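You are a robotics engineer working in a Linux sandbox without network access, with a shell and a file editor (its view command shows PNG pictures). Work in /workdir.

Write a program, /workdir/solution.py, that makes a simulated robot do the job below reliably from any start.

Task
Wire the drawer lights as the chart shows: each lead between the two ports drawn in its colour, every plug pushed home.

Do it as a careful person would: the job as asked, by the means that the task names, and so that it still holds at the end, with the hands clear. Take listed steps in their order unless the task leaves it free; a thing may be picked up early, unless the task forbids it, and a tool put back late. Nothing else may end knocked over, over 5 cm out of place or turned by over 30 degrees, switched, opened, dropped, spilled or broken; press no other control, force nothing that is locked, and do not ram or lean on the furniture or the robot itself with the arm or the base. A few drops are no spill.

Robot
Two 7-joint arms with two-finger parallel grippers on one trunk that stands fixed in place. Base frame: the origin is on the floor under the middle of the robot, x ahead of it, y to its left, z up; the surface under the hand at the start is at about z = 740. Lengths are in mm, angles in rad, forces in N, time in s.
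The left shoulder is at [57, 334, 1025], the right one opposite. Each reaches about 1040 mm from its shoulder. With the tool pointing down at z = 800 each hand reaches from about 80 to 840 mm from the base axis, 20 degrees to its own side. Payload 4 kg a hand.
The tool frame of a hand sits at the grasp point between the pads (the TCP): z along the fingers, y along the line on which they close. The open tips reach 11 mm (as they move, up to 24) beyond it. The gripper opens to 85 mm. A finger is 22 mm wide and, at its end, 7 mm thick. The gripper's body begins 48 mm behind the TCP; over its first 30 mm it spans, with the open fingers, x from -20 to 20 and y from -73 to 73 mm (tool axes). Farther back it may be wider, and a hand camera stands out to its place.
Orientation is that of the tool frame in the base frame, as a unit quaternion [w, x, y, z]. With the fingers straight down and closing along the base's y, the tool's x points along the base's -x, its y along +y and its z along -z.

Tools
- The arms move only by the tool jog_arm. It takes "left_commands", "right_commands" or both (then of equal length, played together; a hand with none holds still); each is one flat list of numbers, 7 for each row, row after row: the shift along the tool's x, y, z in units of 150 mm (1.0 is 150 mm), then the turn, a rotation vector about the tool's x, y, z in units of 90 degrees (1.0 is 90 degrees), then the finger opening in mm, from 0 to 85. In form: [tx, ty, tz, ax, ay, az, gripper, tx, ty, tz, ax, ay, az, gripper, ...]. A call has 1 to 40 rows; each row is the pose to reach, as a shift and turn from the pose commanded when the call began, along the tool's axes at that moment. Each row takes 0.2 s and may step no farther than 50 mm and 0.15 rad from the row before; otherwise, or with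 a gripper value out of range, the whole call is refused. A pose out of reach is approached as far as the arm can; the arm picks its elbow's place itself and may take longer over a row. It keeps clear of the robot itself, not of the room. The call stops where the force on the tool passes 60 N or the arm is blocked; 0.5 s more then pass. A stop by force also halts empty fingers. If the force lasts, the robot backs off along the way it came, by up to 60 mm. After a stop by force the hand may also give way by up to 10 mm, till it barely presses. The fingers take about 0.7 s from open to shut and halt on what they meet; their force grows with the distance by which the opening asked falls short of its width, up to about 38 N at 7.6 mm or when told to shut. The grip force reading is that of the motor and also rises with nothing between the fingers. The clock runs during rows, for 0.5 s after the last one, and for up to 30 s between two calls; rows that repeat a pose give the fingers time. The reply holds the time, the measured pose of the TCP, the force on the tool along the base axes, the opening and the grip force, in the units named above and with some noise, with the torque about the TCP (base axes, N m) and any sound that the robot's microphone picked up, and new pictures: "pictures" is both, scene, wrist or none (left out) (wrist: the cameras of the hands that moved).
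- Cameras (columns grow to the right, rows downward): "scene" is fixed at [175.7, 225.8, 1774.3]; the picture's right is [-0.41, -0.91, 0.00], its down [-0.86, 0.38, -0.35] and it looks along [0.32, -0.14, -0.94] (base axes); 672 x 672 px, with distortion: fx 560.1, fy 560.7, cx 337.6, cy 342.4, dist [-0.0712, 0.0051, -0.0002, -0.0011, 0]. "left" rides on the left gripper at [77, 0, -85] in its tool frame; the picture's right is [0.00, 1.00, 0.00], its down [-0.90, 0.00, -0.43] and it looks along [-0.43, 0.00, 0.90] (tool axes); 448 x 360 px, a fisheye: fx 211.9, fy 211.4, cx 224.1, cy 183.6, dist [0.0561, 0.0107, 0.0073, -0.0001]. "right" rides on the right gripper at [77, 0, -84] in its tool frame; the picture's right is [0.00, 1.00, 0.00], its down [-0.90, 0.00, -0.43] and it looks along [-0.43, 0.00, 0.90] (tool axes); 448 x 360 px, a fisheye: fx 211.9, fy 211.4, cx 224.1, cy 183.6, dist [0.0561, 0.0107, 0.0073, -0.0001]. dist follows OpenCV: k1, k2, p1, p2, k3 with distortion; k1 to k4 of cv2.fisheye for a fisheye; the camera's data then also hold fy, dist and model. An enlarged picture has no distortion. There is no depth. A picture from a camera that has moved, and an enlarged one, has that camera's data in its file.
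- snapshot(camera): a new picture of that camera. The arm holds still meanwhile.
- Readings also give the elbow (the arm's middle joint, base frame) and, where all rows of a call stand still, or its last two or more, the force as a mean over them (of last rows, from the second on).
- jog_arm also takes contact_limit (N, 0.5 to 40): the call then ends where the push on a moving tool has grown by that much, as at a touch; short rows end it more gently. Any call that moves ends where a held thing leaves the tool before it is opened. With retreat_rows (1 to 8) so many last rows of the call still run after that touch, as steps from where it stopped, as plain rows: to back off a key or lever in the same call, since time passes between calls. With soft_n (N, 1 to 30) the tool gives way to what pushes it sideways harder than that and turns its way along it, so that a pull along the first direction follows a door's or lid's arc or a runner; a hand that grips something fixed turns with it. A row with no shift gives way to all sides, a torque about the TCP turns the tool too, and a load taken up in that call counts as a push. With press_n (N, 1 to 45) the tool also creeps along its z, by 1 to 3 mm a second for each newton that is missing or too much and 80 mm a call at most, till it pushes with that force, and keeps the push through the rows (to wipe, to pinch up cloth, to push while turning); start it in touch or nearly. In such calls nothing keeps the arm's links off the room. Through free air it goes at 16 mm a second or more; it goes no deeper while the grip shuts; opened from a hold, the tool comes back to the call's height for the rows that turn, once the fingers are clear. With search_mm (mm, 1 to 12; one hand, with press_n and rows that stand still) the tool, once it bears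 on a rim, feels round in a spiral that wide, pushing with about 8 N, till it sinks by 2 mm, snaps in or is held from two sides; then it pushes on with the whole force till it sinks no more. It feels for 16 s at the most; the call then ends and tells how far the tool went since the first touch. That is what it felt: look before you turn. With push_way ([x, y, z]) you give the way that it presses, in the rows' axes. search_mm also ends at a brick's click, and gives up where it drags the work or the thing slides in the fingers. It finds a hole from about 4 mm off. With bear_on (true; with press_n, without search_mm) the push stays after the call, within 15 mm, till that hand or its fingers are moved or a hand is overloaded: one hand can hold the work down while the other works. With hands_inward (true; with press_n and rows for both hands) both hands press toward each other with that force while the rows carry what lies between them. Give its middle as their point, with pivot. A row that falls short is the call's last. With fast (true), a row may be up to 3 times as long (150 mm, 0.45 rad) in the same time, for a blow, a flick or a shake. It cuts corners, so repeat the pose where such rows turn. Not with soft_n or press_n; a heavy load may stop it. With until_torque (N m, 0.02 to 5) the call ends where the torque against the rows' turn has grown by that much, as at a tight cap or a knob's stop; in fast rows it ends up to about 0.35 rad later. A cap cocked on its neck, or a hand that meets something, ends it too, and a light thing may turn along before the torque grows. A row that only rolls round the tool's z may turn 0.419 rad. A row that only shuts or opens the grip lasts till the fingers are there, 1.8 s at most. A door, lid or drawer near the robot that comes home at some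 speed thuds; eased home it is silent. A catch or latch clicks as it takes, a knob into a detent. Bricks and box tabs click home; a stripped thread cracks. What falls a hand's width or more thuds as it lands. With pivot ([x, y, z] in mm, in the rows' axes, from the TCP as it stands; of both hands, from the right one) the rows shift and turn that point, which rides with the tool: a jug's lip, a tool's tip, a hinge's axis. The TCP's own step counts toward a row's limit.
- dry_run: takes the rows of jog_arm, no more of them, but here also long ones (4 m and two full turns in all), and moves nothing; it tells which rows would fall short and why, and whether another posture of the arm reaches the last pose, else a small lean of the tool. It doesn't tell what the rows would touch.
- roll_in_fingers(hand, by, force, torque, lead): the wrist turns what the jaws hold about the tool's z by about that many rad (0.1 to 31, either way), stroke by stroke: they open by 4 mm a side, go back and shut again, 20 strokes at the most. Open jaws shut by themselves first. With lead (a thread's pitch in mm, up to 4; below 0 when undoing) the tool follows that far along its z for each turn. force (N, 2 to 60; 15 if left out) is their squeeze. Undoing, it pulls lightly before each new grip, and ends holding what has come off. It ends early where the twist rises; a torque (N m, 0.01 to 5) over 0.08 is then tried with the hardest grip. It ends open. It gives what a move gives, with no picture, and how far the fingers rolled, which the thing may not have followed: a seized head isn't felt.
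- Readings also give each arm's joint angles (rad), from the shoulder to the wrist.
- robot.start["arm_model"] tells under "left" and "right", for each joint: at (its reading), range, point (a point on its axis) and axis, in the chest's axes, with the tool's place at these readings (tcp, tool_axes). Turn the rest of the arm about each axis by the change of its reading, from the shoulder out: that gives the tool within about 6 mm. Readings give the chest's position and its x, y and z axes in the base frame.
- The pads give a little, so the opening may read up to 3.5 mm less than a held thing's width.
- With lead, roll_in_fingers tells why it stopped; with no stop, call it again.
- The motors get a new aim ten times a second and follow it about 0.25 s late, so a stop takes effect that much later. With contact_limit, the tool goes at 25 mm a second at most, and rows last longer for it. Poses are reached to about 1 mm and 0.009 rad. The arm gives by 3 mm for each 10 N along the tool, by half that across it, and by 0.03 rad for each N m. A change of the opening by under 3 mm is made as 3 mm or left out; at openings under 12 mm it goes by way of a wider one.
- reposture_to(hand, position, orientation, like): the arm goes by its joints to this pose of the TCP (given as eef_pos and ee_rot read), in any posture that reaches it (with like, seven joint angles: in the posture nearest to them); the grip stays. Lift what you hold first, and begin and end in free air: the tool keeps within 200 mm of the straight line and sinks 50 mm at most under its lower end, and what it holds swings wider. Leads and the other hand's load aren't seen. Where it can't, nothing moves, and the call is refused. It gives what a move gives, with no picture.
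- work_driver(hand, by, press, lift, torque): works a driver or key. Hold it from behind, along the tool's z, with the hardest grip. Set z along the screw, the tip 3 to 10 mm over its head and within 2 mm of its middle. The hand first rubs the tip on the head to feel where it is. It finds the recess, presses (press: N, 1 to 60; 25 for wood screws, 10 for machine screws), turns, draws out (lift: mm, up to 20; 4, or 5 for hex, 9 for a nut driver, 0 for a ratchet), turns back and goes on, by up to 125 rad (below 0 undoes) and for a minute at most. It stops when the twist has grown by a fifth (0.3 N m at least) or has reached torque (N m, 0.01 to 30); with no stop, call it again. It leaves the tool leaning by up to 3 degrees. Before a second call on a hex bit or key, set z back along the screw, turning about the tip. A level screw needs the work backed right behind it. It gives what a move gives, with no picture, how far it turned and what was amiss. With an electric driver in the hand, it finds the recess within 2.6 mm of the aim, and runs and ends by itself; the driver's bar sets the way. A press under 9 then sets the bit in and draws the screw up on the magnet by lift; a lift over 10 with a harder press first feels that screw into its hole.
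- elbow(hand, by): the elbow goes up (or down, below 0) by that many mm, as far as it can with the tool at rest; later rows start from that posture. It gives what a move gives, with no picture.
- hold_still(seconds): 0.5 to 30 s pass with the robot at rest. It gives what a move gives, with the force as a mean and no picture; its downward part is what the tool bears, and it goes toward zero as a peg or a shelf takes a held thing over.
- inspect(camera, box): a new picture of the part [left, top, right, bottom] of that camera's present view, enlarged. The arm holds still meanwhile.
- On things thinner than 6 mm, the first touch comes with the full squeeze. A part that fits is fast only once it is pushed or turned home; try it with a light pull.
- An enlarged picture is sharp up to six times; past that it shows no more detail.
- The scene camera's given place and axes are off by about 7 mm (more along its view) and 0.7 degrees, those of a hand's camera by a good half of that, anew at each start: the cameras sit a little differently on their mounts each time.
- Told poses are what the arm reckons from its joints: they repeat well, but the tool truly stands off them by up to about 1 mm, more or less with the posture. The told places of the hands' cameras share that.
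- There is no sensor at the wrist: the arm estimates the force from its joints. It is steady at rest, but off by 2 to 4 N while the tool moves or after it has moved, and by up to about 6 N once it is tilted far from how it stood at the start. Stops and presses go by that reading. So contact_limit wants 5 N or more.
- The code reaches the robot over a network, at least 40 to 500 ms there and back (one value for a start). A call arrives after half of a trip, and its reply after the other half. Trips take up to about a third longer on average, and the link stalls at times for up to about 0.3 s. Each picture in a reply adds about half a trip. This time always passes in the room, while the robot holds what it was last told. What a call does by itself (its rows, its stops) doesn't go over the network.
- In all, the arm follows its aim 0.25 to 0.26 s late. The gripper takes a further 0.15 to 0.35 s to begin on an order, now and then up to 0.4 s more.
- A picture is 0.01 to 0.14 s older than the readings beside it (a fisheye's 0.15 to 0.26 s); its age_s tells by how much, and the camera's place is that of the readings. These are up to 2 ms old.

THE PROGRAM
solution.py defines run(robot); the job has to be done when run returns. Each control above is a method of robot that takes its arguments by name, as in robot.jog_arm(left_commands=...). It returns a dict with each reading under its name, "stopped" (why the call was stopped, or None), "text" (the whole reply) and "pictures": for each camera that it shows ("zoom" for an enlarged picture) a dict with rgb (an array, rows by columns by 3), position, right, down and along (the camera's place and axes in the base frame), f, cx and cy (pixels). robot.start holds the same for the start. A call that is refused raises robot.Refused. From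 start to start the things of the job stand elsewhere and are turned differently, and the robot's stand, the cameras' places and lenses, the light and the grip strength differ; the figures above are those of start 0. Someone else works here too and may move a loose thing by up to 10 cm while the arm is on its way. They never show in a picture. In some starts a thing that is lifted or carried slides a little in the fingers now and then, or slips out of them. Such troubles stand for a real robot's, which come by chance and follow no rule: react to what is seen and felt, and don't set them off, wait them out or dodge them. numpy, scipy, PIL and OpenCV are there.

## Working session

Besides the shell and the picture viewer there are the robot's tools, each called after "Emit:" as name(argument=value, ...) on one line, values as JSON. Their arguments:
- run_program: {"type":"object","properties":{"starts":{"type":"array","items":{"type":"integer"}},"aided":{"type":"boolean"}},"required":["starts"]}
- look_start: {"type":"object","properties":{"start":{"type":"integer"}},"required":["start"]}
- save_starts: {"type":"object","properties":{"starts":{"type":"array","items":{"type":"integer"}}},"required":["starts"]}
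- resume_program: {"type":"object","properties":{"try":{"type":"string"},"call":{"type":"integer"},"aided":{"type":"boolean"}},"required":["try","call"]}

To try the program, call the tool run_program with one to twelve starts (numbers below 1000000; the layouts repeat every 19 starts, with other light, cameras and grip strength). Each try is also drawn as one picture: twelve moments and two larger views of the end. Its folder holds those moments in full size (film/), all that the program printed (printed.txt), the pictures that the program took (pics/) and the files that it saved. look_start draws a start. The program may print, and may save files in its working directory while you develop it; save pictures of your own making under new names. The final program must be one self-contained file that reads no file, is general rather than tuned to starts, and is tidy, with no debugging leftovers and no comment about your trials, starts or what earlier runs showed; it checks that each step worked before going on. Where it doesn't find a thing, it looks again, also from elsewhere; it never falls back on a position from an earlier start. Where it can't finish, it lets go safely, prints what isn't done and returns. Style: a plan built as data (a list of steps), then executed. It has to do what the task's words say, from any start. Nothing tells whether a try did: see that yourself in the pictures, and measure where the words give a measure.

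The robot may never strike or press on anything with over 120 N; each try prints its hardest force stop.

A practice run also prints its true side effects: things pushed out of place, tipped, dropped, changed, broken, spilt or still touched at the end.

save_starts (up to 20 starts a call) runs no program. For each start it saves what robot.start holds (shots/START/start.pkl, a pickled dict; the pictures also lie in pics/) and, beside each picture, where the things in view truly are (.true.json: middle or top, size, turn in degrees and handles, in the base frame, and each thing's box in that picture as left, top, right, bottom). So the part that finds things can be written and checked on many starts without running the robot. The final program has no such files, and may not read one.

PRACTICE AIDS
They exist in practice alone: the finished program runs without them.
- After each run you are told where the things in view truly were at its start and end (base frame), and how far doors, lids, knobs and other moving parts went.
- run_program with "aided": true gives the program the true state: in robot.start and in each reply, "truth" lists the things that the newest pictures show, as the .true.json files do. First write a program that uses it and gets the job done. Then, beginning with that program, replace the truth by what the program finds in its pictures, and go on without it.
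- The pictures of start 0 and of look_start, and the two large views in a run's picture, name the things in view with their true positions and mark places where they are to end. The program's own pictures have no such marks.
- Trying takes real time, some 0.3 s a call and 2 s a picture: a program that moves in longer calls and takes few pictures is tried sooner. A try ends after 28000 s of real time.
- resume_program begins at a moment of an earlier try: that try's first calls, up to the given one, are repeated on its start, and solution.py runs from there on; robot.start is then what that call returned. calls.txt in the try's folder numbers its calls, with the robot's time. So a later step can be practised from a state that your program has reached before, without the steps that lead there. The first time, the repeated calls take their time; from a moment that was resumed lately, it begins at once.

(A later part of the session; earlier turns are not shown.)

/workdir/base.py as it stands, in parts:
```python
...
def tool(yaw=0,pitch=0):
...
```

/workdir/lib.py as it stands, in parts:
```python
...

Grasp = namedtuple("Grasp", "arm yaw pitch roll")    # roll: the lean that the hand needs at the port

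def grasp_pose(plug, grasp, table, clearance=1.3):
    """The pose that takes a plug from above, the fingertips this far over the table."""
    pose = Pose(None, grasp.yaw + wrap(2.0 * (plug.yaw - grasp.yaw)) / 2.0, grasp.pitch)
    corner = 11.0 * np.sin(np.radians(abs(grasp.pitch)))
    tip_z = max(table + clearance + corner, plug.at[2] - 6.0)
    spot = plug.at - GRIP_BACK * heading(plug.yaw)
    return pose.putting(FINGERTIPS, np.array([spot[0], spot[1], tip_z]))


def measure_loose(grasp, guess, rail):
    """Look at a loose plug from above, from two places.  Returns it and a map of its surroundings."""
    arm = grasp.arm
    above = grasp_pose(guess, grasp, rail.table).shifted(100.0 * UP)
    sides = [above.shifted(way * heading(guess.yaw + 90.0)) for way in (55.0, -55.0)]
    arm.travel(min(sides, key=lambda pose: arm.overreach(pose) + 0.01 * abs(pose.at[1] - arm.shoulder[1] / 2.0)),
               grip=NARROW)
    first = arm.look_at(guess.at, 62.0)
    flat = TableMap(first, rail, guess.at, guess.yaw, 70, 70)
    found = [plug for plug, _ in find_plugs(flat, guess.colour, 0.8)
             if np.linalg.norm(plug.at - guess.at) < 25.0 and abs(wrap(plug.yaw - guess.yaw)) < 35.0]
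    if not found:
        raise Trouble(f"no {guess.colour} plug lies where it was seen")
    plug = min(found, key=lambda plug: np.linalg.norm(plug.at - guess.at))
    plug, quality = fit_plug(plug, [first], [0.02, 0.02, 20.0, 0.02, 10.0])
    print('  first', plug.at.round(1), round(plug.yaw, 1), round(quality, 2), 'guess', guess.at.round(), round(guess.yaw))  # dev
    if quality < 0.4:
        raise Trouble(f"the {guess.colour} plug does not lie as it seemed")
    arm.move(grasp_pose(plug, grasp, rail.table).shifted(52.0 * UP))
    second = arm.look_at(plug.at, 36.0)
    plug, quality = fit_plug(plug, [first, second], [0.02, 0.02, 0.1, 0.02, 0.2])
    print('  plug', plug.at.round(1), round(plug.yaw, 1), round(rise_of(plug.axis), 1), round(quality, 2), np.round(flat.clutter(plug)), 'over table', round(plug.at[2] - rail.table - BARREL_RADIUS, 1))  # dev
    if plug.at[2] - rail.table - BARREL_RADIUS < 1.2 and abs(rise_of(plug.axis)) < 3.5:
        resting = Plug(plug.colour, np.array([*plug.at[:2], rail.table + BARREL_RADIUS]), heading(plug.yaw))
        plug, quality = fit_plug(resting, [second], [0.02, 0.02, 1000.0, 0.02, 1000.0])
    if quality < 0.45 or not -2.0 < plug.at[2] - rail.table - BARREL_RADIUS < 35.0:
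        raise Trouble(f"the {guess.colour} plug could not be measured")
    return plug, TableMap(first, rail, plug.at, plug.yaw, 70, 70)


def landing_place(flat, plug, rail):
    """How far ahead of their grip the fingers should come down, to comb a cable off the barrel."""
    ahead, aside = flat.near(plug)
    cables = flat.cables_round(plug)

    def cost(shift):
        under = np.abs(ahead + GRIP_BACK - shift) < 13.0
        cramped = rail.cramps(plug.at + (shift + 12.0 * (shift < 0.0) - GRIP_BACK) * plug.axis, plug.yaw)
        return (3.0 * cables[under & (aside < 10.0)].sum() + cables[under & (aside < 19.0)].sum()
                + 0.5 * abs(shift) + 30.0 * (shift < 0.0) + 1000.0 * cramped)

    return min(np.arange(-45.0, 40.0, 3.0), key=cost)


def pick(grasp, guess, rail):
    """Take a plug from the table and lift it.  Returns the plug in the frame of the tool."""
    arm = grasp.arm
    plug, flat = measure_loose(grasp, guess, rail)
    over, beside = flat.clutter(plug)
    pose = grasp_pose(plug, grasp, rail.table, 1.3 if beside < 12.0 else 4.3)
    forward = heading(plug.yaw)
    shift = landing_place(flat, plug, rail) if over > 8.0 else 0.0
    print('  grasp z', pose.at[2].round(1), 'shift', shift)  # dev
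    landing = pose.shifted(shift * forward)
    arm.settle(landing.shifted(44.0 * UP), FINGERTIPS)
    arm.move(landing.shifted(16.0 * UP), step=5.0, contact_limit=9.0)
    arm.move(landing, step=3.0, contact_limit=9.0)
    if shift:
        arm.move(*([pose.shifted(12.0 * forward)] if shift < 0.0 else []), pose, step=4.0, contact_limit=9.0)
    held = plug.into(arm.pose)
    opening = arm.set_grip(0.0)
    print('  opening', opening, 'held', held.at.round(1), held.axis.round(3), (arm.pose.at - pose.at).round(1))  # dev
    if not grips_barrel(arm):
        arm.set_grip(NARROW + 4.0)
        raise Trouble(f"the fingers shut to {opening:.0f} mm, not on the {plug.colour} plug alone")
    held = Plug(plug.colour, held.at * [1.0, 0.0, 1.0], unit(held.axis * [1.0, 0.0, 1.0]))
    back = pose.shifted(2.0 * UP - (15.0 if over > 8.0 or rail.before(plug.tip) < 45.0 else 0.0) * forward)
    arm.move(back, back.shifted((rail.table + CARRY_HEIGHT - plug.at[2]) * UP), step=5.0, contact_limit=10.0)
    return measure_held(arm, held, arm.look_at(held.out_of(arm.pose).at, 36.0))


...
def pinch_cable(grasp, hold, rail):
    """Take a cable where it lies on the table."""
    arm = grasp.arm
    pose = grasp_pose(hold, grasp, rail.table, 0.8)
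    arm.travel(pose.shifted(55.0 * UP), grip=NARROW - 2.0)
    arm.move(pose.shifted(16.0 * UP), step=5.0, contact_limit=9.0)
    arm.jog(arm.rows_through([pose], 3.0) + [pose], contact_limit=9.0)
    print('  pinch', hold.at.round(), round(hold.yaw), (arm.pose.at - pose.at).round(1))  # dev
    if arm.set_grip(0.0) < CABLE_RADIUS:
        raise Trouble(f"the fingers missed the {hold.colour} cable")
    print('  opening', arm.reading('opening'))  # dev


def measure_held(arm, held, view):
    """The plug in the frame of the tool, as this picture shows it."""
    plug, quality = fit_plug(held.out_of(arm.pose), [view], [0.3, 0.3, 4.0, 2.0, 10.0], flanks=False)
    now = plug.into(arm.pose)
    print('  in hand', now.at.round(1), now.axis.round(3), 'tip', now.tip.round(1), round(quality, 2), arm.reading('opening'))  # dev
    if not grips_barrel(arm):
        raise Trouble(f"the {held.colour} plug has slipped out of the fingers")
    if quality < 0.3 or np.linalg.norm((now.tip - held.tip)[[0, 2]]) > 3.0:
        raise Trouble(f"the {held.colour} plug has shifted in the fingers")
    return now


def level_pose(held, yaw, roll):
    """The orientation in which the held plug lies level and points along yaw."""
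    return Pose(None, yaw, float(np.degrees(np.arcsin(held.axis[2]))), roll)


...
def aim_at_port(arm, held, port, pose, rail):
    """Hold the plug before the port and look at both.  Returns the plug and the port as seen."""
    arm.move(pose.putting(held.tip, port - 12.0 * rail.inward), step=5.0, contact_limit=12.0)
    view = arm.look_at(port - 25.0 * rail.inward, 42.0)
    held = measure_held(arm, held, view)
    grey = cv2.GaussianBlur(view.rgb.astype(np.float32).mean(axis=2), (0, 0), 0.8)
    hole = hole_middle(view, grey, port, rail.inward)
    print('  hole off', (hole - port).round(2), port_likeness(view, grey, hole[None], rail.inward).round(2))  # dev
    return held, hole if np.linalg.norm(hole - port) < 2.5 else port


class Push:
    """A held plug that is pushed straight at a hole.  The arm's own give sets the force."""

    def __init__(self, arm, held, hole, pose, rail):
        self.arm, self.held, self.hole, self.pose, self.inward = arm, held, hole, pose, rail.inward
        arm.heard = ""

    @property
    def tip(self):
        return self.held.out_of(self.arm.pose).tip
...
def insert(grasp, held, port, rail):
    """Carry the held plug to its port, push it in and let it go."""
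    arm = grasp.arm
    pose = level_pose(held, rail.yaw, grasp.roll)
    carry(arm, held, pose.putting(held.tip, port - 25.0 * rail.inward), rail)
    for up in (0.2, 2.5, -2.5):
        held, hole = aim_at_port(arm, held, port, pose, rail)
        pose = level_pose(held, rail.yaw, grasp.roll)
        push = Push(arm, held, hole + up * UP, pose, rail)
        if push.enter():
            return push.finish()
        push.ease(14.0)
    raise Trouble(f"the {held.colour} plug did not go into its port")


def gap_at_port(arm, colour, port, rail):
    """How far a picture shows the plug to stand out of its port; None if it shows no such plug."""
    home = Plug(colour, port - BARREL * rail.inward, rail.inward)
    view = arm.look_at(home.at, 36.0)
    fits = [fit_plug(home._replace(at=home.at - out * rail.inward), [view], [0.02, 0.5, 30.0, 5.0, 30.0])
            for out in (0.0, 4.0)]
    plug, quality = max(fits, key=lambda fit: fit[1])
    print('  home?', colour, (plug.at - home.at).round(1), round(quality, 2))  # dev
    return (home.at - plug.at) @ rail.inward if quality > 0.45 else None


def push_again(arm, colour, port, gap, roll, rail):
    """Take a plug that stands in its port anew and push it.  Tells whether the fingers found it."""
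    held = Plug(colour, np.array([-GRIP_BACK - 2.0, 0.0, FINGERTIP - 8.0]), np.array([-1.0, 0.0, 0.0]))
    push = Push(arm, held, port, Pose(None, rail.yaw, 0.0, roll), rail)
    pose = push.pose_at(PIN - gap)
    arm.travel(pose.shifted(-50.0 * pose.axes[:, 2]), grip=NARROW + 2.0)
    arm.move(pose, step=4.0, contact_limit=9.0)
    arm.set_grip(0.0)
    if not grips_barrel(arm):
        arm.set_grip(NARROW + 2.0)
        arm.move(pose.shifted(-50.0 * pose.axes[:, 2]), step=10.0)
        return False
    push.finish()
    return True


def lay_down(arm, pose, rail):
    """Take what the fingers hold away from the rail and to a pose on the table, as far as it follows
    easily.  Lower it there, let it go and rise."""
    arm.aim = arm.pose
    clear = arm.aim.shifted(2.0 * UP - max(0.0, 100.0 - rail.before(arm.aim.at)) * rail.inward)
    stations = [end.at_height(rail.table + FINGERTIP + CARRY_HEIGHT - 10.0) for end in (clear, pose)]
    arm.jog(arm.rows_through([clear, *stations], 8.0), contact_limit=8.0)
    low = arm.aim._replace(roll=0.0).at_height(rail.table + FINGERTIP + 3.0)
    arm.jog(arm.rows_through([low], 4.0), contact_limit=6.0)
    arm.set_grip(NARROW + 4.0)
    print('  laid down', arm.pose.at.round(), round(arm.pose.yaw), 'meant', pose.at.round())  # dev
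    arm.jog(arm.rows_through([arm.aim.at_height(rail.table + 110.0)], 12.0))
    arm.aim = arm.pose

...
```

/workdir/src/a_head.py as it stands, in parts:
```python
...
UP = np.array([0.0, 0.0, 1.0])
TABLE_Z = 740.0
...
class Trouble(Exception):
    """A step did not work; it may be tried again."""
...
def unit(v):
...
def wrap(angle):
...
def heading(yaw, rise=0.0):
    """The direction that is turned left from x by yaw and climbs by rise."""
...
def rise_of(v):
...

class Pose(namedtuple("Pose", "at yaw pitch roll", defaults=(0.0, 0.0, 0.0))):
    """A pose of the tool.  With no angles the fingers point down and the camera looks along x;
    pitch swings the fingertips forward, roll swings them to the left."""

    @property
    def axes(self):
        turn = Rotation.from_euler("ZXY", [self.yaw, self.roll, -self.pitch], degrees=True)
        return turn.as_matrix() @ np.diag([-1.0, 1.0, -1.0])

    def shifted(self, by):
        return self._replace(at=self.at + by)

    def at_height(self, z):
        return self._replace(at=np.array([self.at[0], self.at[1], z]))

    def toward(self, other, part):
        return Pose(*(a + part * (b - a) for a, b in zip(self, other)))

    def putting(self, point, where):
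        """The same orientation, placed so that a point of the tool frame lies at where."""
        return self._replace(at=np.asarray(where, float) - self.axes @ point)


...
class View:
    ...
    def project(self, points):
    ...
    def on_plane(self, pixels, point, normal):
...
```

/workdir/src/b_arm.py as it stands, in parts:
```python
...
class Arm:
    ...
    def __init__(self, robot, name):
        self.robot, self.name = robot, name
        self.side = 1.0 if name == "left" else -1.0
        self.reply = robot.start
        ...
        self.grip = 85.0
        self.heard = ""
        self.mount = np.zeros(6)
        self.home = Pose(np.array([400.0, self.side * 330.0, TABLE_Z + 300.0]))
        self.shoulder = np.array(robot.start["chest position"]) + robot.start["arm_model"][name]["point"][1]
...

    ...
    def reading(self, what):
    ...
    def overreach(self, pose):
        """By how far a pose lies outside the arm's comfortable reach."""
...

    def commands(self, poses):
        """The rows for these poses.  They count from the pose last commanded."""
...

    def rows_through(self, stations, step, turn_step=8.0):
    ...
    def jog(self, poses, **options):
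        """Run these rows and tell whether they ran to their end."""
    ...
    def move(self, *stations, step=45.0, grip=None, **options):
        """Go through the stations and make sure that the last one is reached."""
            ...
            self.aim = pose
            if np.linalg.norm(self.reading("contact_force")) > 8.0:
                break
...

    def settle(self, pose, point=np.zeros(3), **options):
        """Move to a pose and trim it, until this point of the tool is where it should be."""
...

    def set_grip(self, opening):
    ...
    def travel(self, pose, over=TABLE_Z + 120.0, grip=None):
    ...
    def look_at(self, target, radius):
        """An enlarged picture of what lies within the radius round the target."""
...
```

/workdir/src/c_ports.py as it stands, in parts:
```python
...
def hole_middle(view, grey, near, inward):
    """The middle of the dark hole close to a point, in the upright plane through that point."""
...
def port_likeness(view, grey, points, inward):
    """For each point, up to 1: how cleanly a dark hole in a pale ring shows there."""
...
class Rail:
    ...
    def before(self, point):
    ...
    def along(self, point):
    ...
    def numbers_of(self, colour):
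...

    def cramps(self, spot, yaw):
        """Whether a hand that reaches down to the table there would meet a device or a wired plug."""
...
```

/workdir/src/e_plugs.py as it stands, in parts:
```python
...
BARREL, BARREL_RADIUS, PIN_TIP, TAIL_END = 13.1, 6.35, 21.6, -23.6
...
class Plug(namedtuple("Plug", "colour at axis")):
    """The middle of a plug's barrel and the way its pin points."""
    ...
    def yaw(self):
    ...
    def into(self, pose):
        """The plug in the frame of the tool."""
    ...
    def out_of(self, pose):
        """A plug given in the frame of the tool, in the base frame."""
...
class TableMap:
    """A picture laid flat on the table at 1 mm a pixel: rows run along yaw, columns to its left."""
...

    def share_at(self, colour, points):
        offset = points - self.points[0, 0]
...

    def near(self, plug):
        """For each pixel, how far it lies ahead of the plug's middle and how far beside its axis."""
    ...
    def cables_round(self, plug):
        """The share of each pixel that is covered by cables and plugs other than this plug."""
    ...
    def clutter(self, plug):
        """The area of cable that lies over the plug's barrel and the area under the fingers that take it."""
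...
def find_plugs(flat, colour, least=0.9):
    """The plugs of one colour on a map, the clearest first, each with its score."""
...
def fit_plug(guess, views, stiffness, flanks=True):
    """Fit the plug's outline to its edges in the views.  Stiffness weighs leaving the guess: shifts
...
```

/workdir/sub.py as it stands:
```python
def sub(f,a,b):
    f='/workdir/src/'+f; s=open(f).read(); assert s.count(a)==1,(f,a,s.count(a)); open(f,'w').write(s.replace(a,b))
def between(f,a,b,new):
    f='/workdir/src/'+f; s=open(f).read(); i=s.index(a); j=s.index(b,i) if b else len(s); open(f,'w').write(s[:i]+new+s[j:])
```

View /workdir/v/a.png

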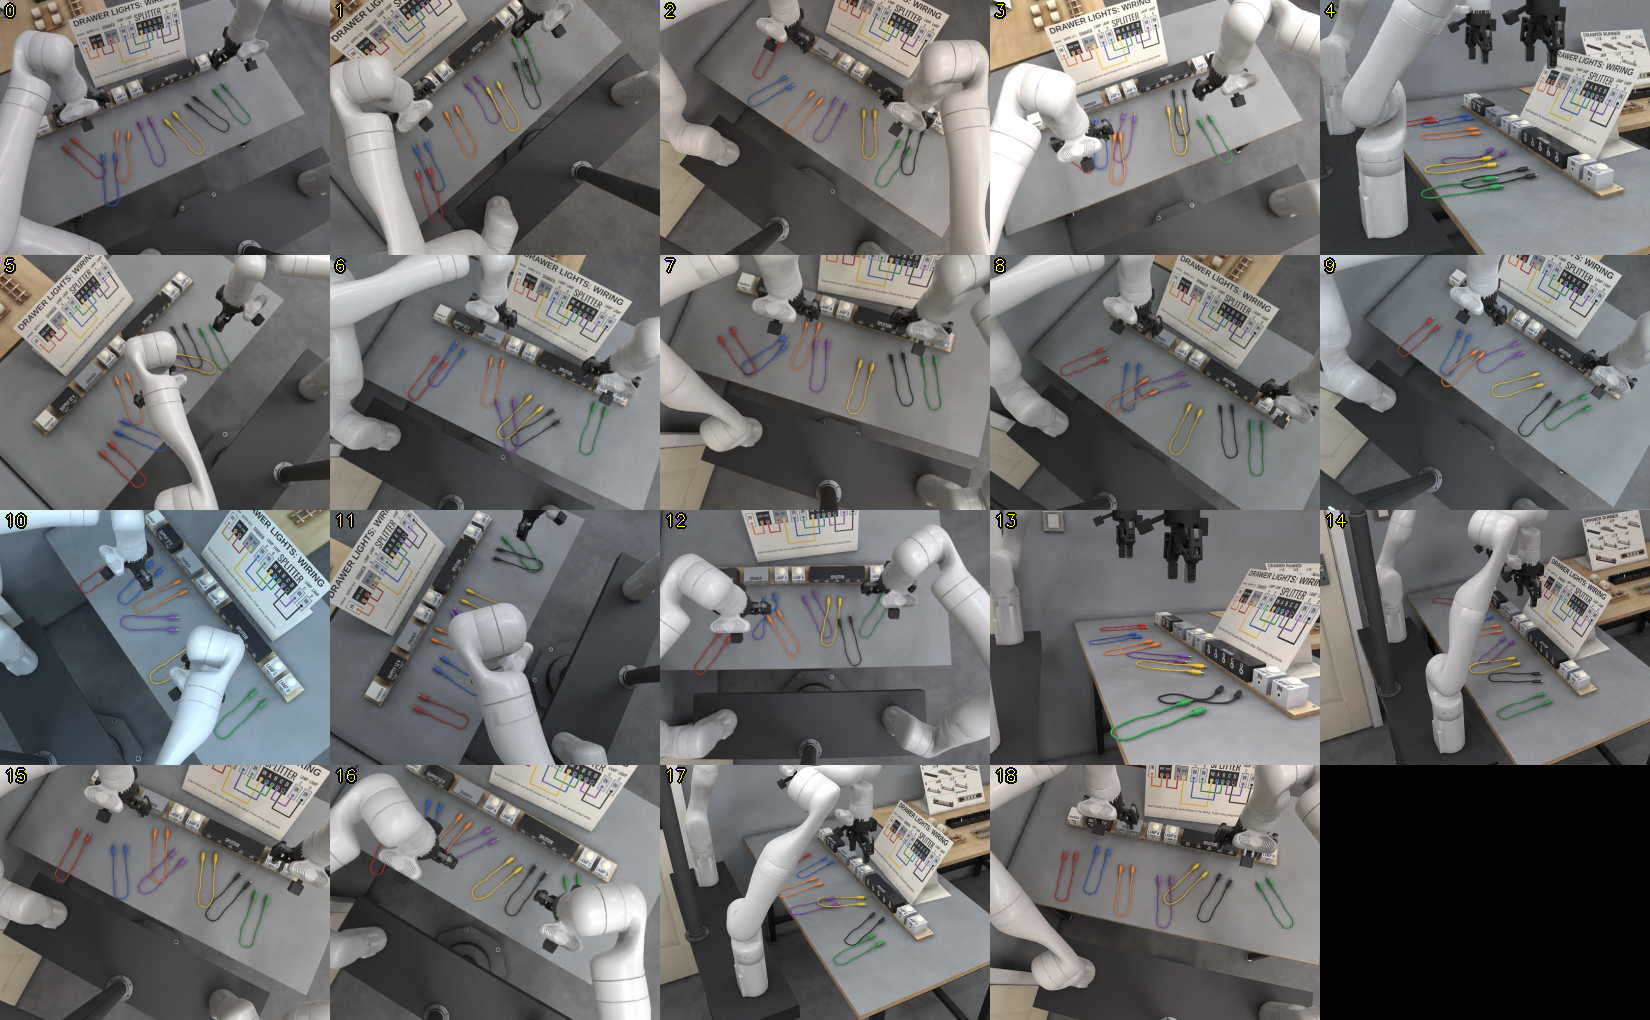

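```bash
cd /workdir && cp -r src src_018 && cat > ed1.py <<'E'
from sub import *
# --- geometry: cached orientation
sub('a_head.py','''class Pose(namedtuple(''','''@functools.lru_cache(maxsize=4096)
def tool_axes(yaw, pitch, roll):
    return Rotation.from_euler("ZXY", [yaw, roll, -pitch], degrees=True).as_matrix() @ np.diag([-1.0, 1.0, -1.0])


class Pose(namedtuple(''')
sub('a_head.py','''        turn = Rotation.from_euler("ZXY", [self.yaw, self.roll, -self.pitch], degrees=True)
        return turn.as_matrix() @ np.diag([-1.0, 1.0, -1.0])
''','''        return tool_axes(self.yaw, self.pitch, self.roll)
''')
# --- arm
sub('b_arm.py','''    def commands(self, poses):''','''    def leaning(self, pose):
        """The pose with the least lean away from the shoulder that brings it within reach."""
        away = pose.at - self.shoulder
        ahead, left = unit(np.array([away @ heading(pose.yaw), away @ heading(pose.yaw + 90.0)]))
        return min((pose._replace(pitch=lean * ahead, roll=lean * left) for lean in range(0, 33, 8)), key=self.overreach)

    def commands(self, poses):''')
sub('b_arm.py','''    def settle(self''','''    def feel_along(self, stations, limit, step=15.0):
        """Go through the stations as far as nothing holds the tool back.  Tells whether nothing did."""
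        free = self.jog(self.rows_through(stations, step), contact_limit=limit)
        self.aim = self.pose
        return free

    def settle(self''')
sub('b_arm.py','self.side * 330.0, TABLE_Z + 300.0','self.side * 400.0, TABLE_Z + 300.0')
# --- rail
sub('c_ports.py','''    def cramps(self''','''    def span_of(self, colour):
        """How far along the rail the right and the left port of a lead lie."""
        return sorted(self.along(self.ports[number].at) for number in self.numbers_of(colour))

    def cramps(self''')
# --- map
between('e_plugs.py','    def share_at(self','    def near(self','''    def seeming_place(self, point):
        """Where a point above the table shows on the map."""
        return self.view.on_plane(self.view.project(point), self.points[0, 0], UP)

    def cable_places(self, colour):
        """Places at which a cable of this colour runs alone and about straight, with its direction there."""
        share = cv2.GaussianBlur(self.shares[colour], (0, 0), 1.5)
        down, across = np.gradient(share)
        twice = ndimage.gaussian_filter((down + 1j * across) ** 2, 5.0)
        straight = np.abs(twice) > 0.85 * ndimage.gaussian_filter(down ** 2 + across ** 2, 5.0)
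        middle = (share > 0.55) & (share > 0.9 * ndimage.maximum_filter(share, 3))
        thin = cv2.blur(self.shares[colour], (13, 13)) < 0.5
        spots = np.argwhere(straight & middle & thin & ndimage.binary_erosion(self.seen, iterations=16))
        return [Plug(colour, self.points[r, c], heading(self.yaw + 90.0 + np.angle(twice[r, c], deg=True) / 2.0))
                for r, c in spots[np.unique(spots // 8, axis=0, return_index=True)[1]]]

''')
E
python ed1.py
cat > src/f_hand.py <<'E'

# ---------------------------------------------------------------- handling one plug

FINGERTIP = 24.0          # how far the nearly shut fingers reach beyond the TCP
FINGERTIPS = np.array([0.0, 0.0, FINGERTIP])
NARROW = 20.0             # the opening with which the fingers go round a plug
EMPTY = 0.7               # shut fingers that read less than this hold nothing
GRIP_BACK = 3.0           # the fingers take the barrel this far behind its middle
LIFT = 80.0               # heights of the TCP over the table: at which a picked plug is measured,
CARRY = 130.0             # at which it passes over the wired leads,
LANDING = 320.0           # at which the other plug of its lead stands on the table,
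HOIST = 450.0             # and at which the whole lead hangs clear
SNAG = 12.0               # a pull that shows that a lead is caught
PIN = PIN_TIP - BARREL
GIVE = 0.55               # mm by which the arm gives for each N of a push
PUSHES = ((14.0, -5.0), (20.0, 1.2), (27.0, 1.5), (34.0, 3.0), (42.0, 3.0))    # force, least depth of the pin for it
AIMS = ((0.0, 1.0), (0.0, 2.8), (0.0, -0.8), (1.5, 1.5), (-1.5, 1.5), (0.0, 4.5))    # left of and over the hole

Grasp = namedtuple("Grasp", "arm yaw pitch roll")    # roll: the lean that the hand needs at the port


def grasp_pose(plug, grasp, table, clearance=1.3):
    """The pose that takes a plug from above, the fingertips this far over the table."""
    pose = Pose(None, grasp.yaw + wrap(2.0 * (plug.yaw - grasp.yaw)) / 2.0, grasp.pitch)
    corner = 11.0 * np.sin(np.radians(abs(grasp.pitch)))
    tip_z = max(table + clearance + corner, plug.at[2] - 6.0)
    spot = plug.at - GRIP_BACK * heading(plug.yaw)
    return pose.putting(FINGERTIPS, np.array([spot[0], spot[1], tip_z]))


def measure_loose(grasp, guess, rail):
    """Look at a loose plug from above, from two places.  Returns it and a map of its surroundings."""
    arm = grasp.arm
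    above = grasp_pose(guess, grasp, rail.table).shifted(100.0 * UP)
    sides = [above.shifted(way * heading(guess.yaw + 90.0)) for way in (55.0, -55.0)]
    arm.travel(min(sides, key=lambda pose: arm.overreach(pose) + 0.01 * abs(pose.at[1] - arm.shoulder[1] / 2.0)),
               grip=NARROW)
    first = arm.look_at(guess.at, 62.0)
    flat = TableMap(first, rail, guess.at, guess.yaw, 70, 70)
    found = [plug for plug, _ in find_plugs(flat, guess.colour, 0.8)
             if np.linalg.norm(plug.at - guess.at) < 25.0 and abs(wrap(plug.yaw - guess.yaw)) < 35.0]
    if not found:
        raise Trouble(f"no {guess.colour} plug lies where it was seen")
    plug = min(found, key=lambda plug: np.linalg.norm(plug.at - guess.at))
    plug, quality = fit_plug(plug, [first], [0.02, 0.02, 20.0, 0.02, 10.0])
    print('  first', plug.at.round(1), round(plug.yaw, 1), round(quality, 2), 'guess', guess.at.round(), round(guess.yaw))  # dev
    if quality < 0.4:
        raise Trouble(f"the {guess.colour} plug does not lie as it seemed")
    arm.move(grasp_pose(plug, grasp, rail.table).shifted(52.0 * UP))
    second = arm.look_at(plug.at, 36.0)
    plug, quality = fit_plug(plug, [first, second], [0.02, 0.02, 0.1, 0.02, 0.2])
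    print('  plug', plug.at.round(1), round(plug.yaw, 1), round(rise_of(plug.axis), 1), round(quality, 2), np.round(flat.clutter(plug)), 'over table', round(plug.at[2] - rail.table - BARREL_RADIUS, 1))  # dev
    if plug.at[2] - rail.table - BARREL_RADIUS < 2.2 and abs(rise_of(plug.axis)) < 3.5:
        resting = Plug(plug.colour, np.array([*plug.at[:2], rail.table + BARREL_RADIUS]), heading(plug.yaw))
        plug, quality = fit_plug(resting, [second], [0.02, 0.02, 1000.0, 0.02, 1000.0])
    if quality < 0.45 or not -2.0 < plug.at[2] - rail.table - BARREL_RADIUS < 35.0:
        raise Trouble(f"the {guess.colour} plug could not be measured")
    return plug, TableMap(first, rail, plug.at, plug.yaw, 70, 70)


def landing_place(flat, plug, rail):
    """How far ahead of their grip the fingers should come down, to comb a cable off the barrel."""
    ahead, aside = flat.near(plug)
    cables = flat.cables_round(plug)

    def cost(shift):
        under = np.abs(ahead + GRIP_BACK - shift) < 13.0
        cramped = rail.cramps(plug.at + (shift + 12.0 * (shift < 0.0) - GRIP_BACK) * plug.axis, plug.yaw)
        return (3.0 * cables[under & (aside < 10.0)].sum() + cables[under & (aside < 19.0)].sum()
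                + 0.5 * abs(shift) + 30.0 * (shift < 0.0) + 1000.0 * cramped)

    return min(np.arange(-45.0, 40.0, 3.0), key=cost)


def pick(grasp, guess, rail):
    """Take a plug from the table and lift it.  Returns the plug in the frame of the tool."""
    arm = grasp.arm
    plug, flat = measure_loose(grasp, guess, rail)
    over, beside = flat.clutter(plug)
    pose = grasp_pose(plug, grasp, rail.table, 1.3 if beside < 12.0 else 4.3)
    forward = heading(plug.yaw)
    shift = landing_place(flat, plug, rail) if over > 8.0 or beside > 150.0 else 0.0
    print('  grasp z', pose.at[2].round(1), 'shift', shift)  # dev
    landing = pose.shifted(shift * forward)
    arm.settle(landing.shifted(44.0 * UP), FINGERTIPS)
    arm.move(landing.shifted(16.0 * UP), step=5.0, contact_limit=9.0)
    arm.move(landing, step=3.0, contact_limit=9.0)
    if shift:
        arm.move(*([pose.shifted(12.0 * forward)] if shift < 0.0 else []), pose, step=4.0, contact_limit=9.0)
    held = plug.into(arm.pose)
    opening = arm.set_grip(0.0)
    print('  opening', opening, 'held', held.at.round(1), held.axis.round(3), (arm.pose.at - pose.at).round(1))  # dev
    if not grips_barrel(arm):
        arm.set_grip(NARROW + 4.0)
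        raise Trouble(f"the fingers shut to {opening:.0f} mm, not on the {plug.colour} plug alone")
    held = Plug(plug.colour, held.at * [1.0, 0.0, 1.0], unit(held.axis * [1.0, 0.0, 1.0]))
    back = pose.shifted(2.0 * UP - (15.0 if over > 8.0 or rail.before(plug.tip) < 45.0 else 0.0) * forward)
    arm.move(back, back.at_height(rail.table + LIFT), step=5.0, contact_limit=SNAG)
    return measure_held(arm, held, arm.look_at(held.out_of(arm.pose).at, 36.0))


def grips_barrel(arm):
    return abs(arm.reading("opening") - 2.0 * BARREL_RADIUS) < 1.8


def pinch_cable(grasp, hold, rail):
    """Take a cable where it runs over the table.  Seen along its length, its height does not matter."""
    arm = grasp.arm
    arm.travel(grasp_pose(hold, grasp, rail.table).shifted(70.0 * UP), grip=NARROW - 2.0)
    flat = TableMap(arm.look_at(hold.at, 45.0), rail, hold.at, hold.yaw, 20, 20)
    across = np.arange(-20.0, 21.0)
    covered = ndimage.uniform_filter1d(flat.shares[hold.colour][12:29].mean(axis=0), 3) - 0.01 * np.abs(across)
    if covered.max() < 0.25:
        raise Trouble(f"no {hold.colour} cable runs where it was seen")
    hold = hold._replace(at=hold.at + across[covered.argmax()] * heading(hold.yaw + 90.0))
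    pose = grasp_pose(hold, grasp, rail.table, 0.8)
    arm.move(pose.shifted(50.0 * UP), pose.shifted(16.0 * UP), step=5.0, contact_limit=9.0)
    arm.feel_along([pose, pose], 9.0, step=3.0)
    print('  pinch', hold.at.round(), round(hold.yaw), across[covered.argmax()], (arm.pose.at - pose.at).round(1))  # dev
    if arm.set_grip(0.0) < EMPTY:
        raise Trouble(f"the fingers missed the {hold.colour} cable")
    print('  opening', arm.reading('opening'))  # dev


def measure_held(arm, held, view):
    """The plug in the frame of the tool, as this picture shows it."""
    plug, quality = fit_plug(held.out_of(arm.pose), [view], [0.3, 0.3, 4.0, 2.0, 10.0], flanks=False)
    now = plug.into(arm.pose)
    print('  in hand', now.at.round(1), now.axis.round(3), 'tip', now.tip.round(1), round(quality, 2), arm.reading('opening'))  # dev
    if not grips_barrel(arm):
        raise Trouble(f"the {held.colour} plug has slipped out of the fingers")
    if quality < 0.3 or np.linalg.norm((now.tip - held.tip)[[0, 2]]) > 3.0:
        raise Trouble(f"the {held.colour} plug has shifted in the fingers")
    return now


def level_pose(held, yaw, roll):
    """The orientation in which the held plug lies level and points along yaw."""
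    return Pose(None, yaw, float(np.degrees(np.arcsin(held.axis[2]))), roll)


def aim_at_port(arm, held, port, pose, rail):
    """Hold the plug before the port and look at both.  Returns the plug and the port as seen."""
    arm.move(pose.putting(held.tip, port - 12.0 * rail.inward), step=5.0, contact_limit=SNAG)
    view = arm.look_at(port - 25.0 * rail.inward, 42.0)
    held = measure_held(arm, held, view)
    grey = cv2.GaussianBlur(view.rgb.astype(np.float32).mean(axis=2), (0, 0), 0.8)
    hole = hole_middle(view, grey, port, rail.inward)
    print('  hole off', (hole - port).round(2), port_likeness(view, grey, hole[None], rail.inward).round(2))  # dev
    return held, hole if np.linalg.norm(hole - port) < 2.5 else port


class Push:
    """A held plug that is pushed straight at a hole.  The arm's own give sets the force."""

    def __init__(self, arm, held, hole, pose, rail):
        self.arm, self.held, self.hole, self.pose, self.inward = arm, held, hole, pose, rail.inward
        arm.heard = ""

    @property
    def tip(self):
        return self.held.out_of(self.arm.pose).tip

    @property
    def depth(self):
        return (self.tip - self.hole) @ self.inward

    @property
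    def snapped(self):
        return "snap" in self.arm.heard

    def pose_at(self, depth):
        return self.pose.putting(self.held.tip, self.hole + depth * self.inward)

    def go_to(self, depth, step):
        goal = self.pose_at(depth)
        self.arm.jog(self.arm.rows_through([goal], step) + [goal])

    def drive(self):
        """Push ever harder, as long as the pin is in its hole, till the plug snaps home.  Tells whether it did."""
        for force, least in PUSHES:
            if not self.snapped and self.depth > least:
                self.go_to(max(self.depth, 1.5) + GIVE * force, 2.0)
                print('  push', force, 'tip', (self.tip - self.hole).round(1), self.arm.reading('contact_force'), np.round(self.arm.pose[1:], 1), self.arm.heard, self.arm.reply['clock'])  # dev
        return self.snapped

    def let_go(self):
        """Take the force off the plug, open the fingers and rise."""
        arm = self.arm
        self.go_to(self.depth, 4.0)
        print('  eased', (self.tip - self.hole).round(1), arm.reading('contact_force'))  # dev
        arm.set_grip(NARROW + 2.0)
        arm.move(arm.aim.shifted(-50.0 * arm.aim.axes[:, 2]), step=10.0, contact_limit=SNAG)


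def insert(grasp, held, port, rail):
    """Bring the held plug down before its port, push it home and let it go.  The pin slides in best
    from a little above the hole's middle; if it sticks on the rim, it is aimed anew."""
    arm = grasp.arm
    for left, up in AIMS:
        held, hole = aim_at_port(arm, held, port, level_pose(held, rail.yaw, grasp.roll), rail)
        push = Push(arm, held, hole + left * rail.leftward + up * UP, level_pose(held, rail.yaw, grasp.roll), rail)
        arm.settle(push.pose_at(-3.0), held.tip, step=4.0, contact_limit=SNAG)
        if push.drive():
            return push.let_go()
        push.go_to(-6.0, 3.0)
    raise Trouble(f"the {held.colour} plug did not go into its port")


def gap_at_port(arm, colour, port, rail):
    """How far a picture shows the plug to stand out of its port; None if it shows no such plug."""
    home = Plug(colour, port - BARREL * rail.inward, rail.inward)
    view = arm.look_at(home.at, 36.0)
    fits = [fit_plug(home._replace(at=home.at - out * rail.inward), [view], [0.02, 0.5, 30.0, 5.0, 30.0])
            for out in (0.0, 4.0)]
    plug, quality = max(fits, key=lambda fit: fit[1])
    print('  home?', colour, (plug.at - home.at).round(1), round(quality, 2))  # dev
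    return (home.at - plug.at) @ rail.inward if quality > 0.45 else None


def push_again(arm, colour, port, gap, roll, rail):
    """Take a plug that stands in its port anew and push it.  Tells whether the fingers found it."""
    held = Plug(colour, np.array([-GRIP_BACK - 2.0, 0.0, FINGERTIP - 8.0]), np.array([-1.0, 0.0, 0.0]))
    push = Push(arm, held, port, Pose(None, rail.yaw, 0.0, roll), rail)
    pose = push.pose_at(PIN - gap)
    arm.travel(pose.shifted(-50.0 * pose.axes[:, 2]), grip=NARROW + 2.0)
    arm.move(pose, step=4.0, contact_limit=9.0)
    arm.set_grip(0.0)
    found = grips_barrel(arm)
    if found:
        push.drive()
    push.let_go()
    return found


def rise_clear(arm, rail):
    """Open the fingers and lift them off the work.  Where a cable clings to them, open wide and give way to it."""
    for opening in (NARROW + 4.0, 85.0, 40.0, 85.0):
        arm.set_grip(opening)
        if arm.feel_along([arm.aim.at_height(rail.table + 240.0)], 9.0):
            return
        pull = np.array(arm.reading("contact_force")) * [1.0, 1.0, 0.0]
        arm.feel_along([arm.aim.shifted(25.0 * unit(pull + 0.5 * rail.inward))], 9.0)


def lay_down(arm, way, rail):
    """Take what the fingers hold along a way, as far as it follows easily.  Lower it there and let it go."""
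    arm.feel_along(way, SNAG)
    arm.feel_along([Pose(arm.aim.at, arm.aim.yaw).at_height(rail.table + FINGERTIP + 16.0)], 9.0)
    arm.feel_along([arm.aim.at_height(rail.table + FINGERTIP + 4.0)], 6.0, step=4.0)
    print('  laid down', arm.pose.at.round(), round(arm.pose.yaw), 'meant', way[-1].at.round())  # dev
    rise_clear(arm, rail)
E
```

```text
(no output)
```

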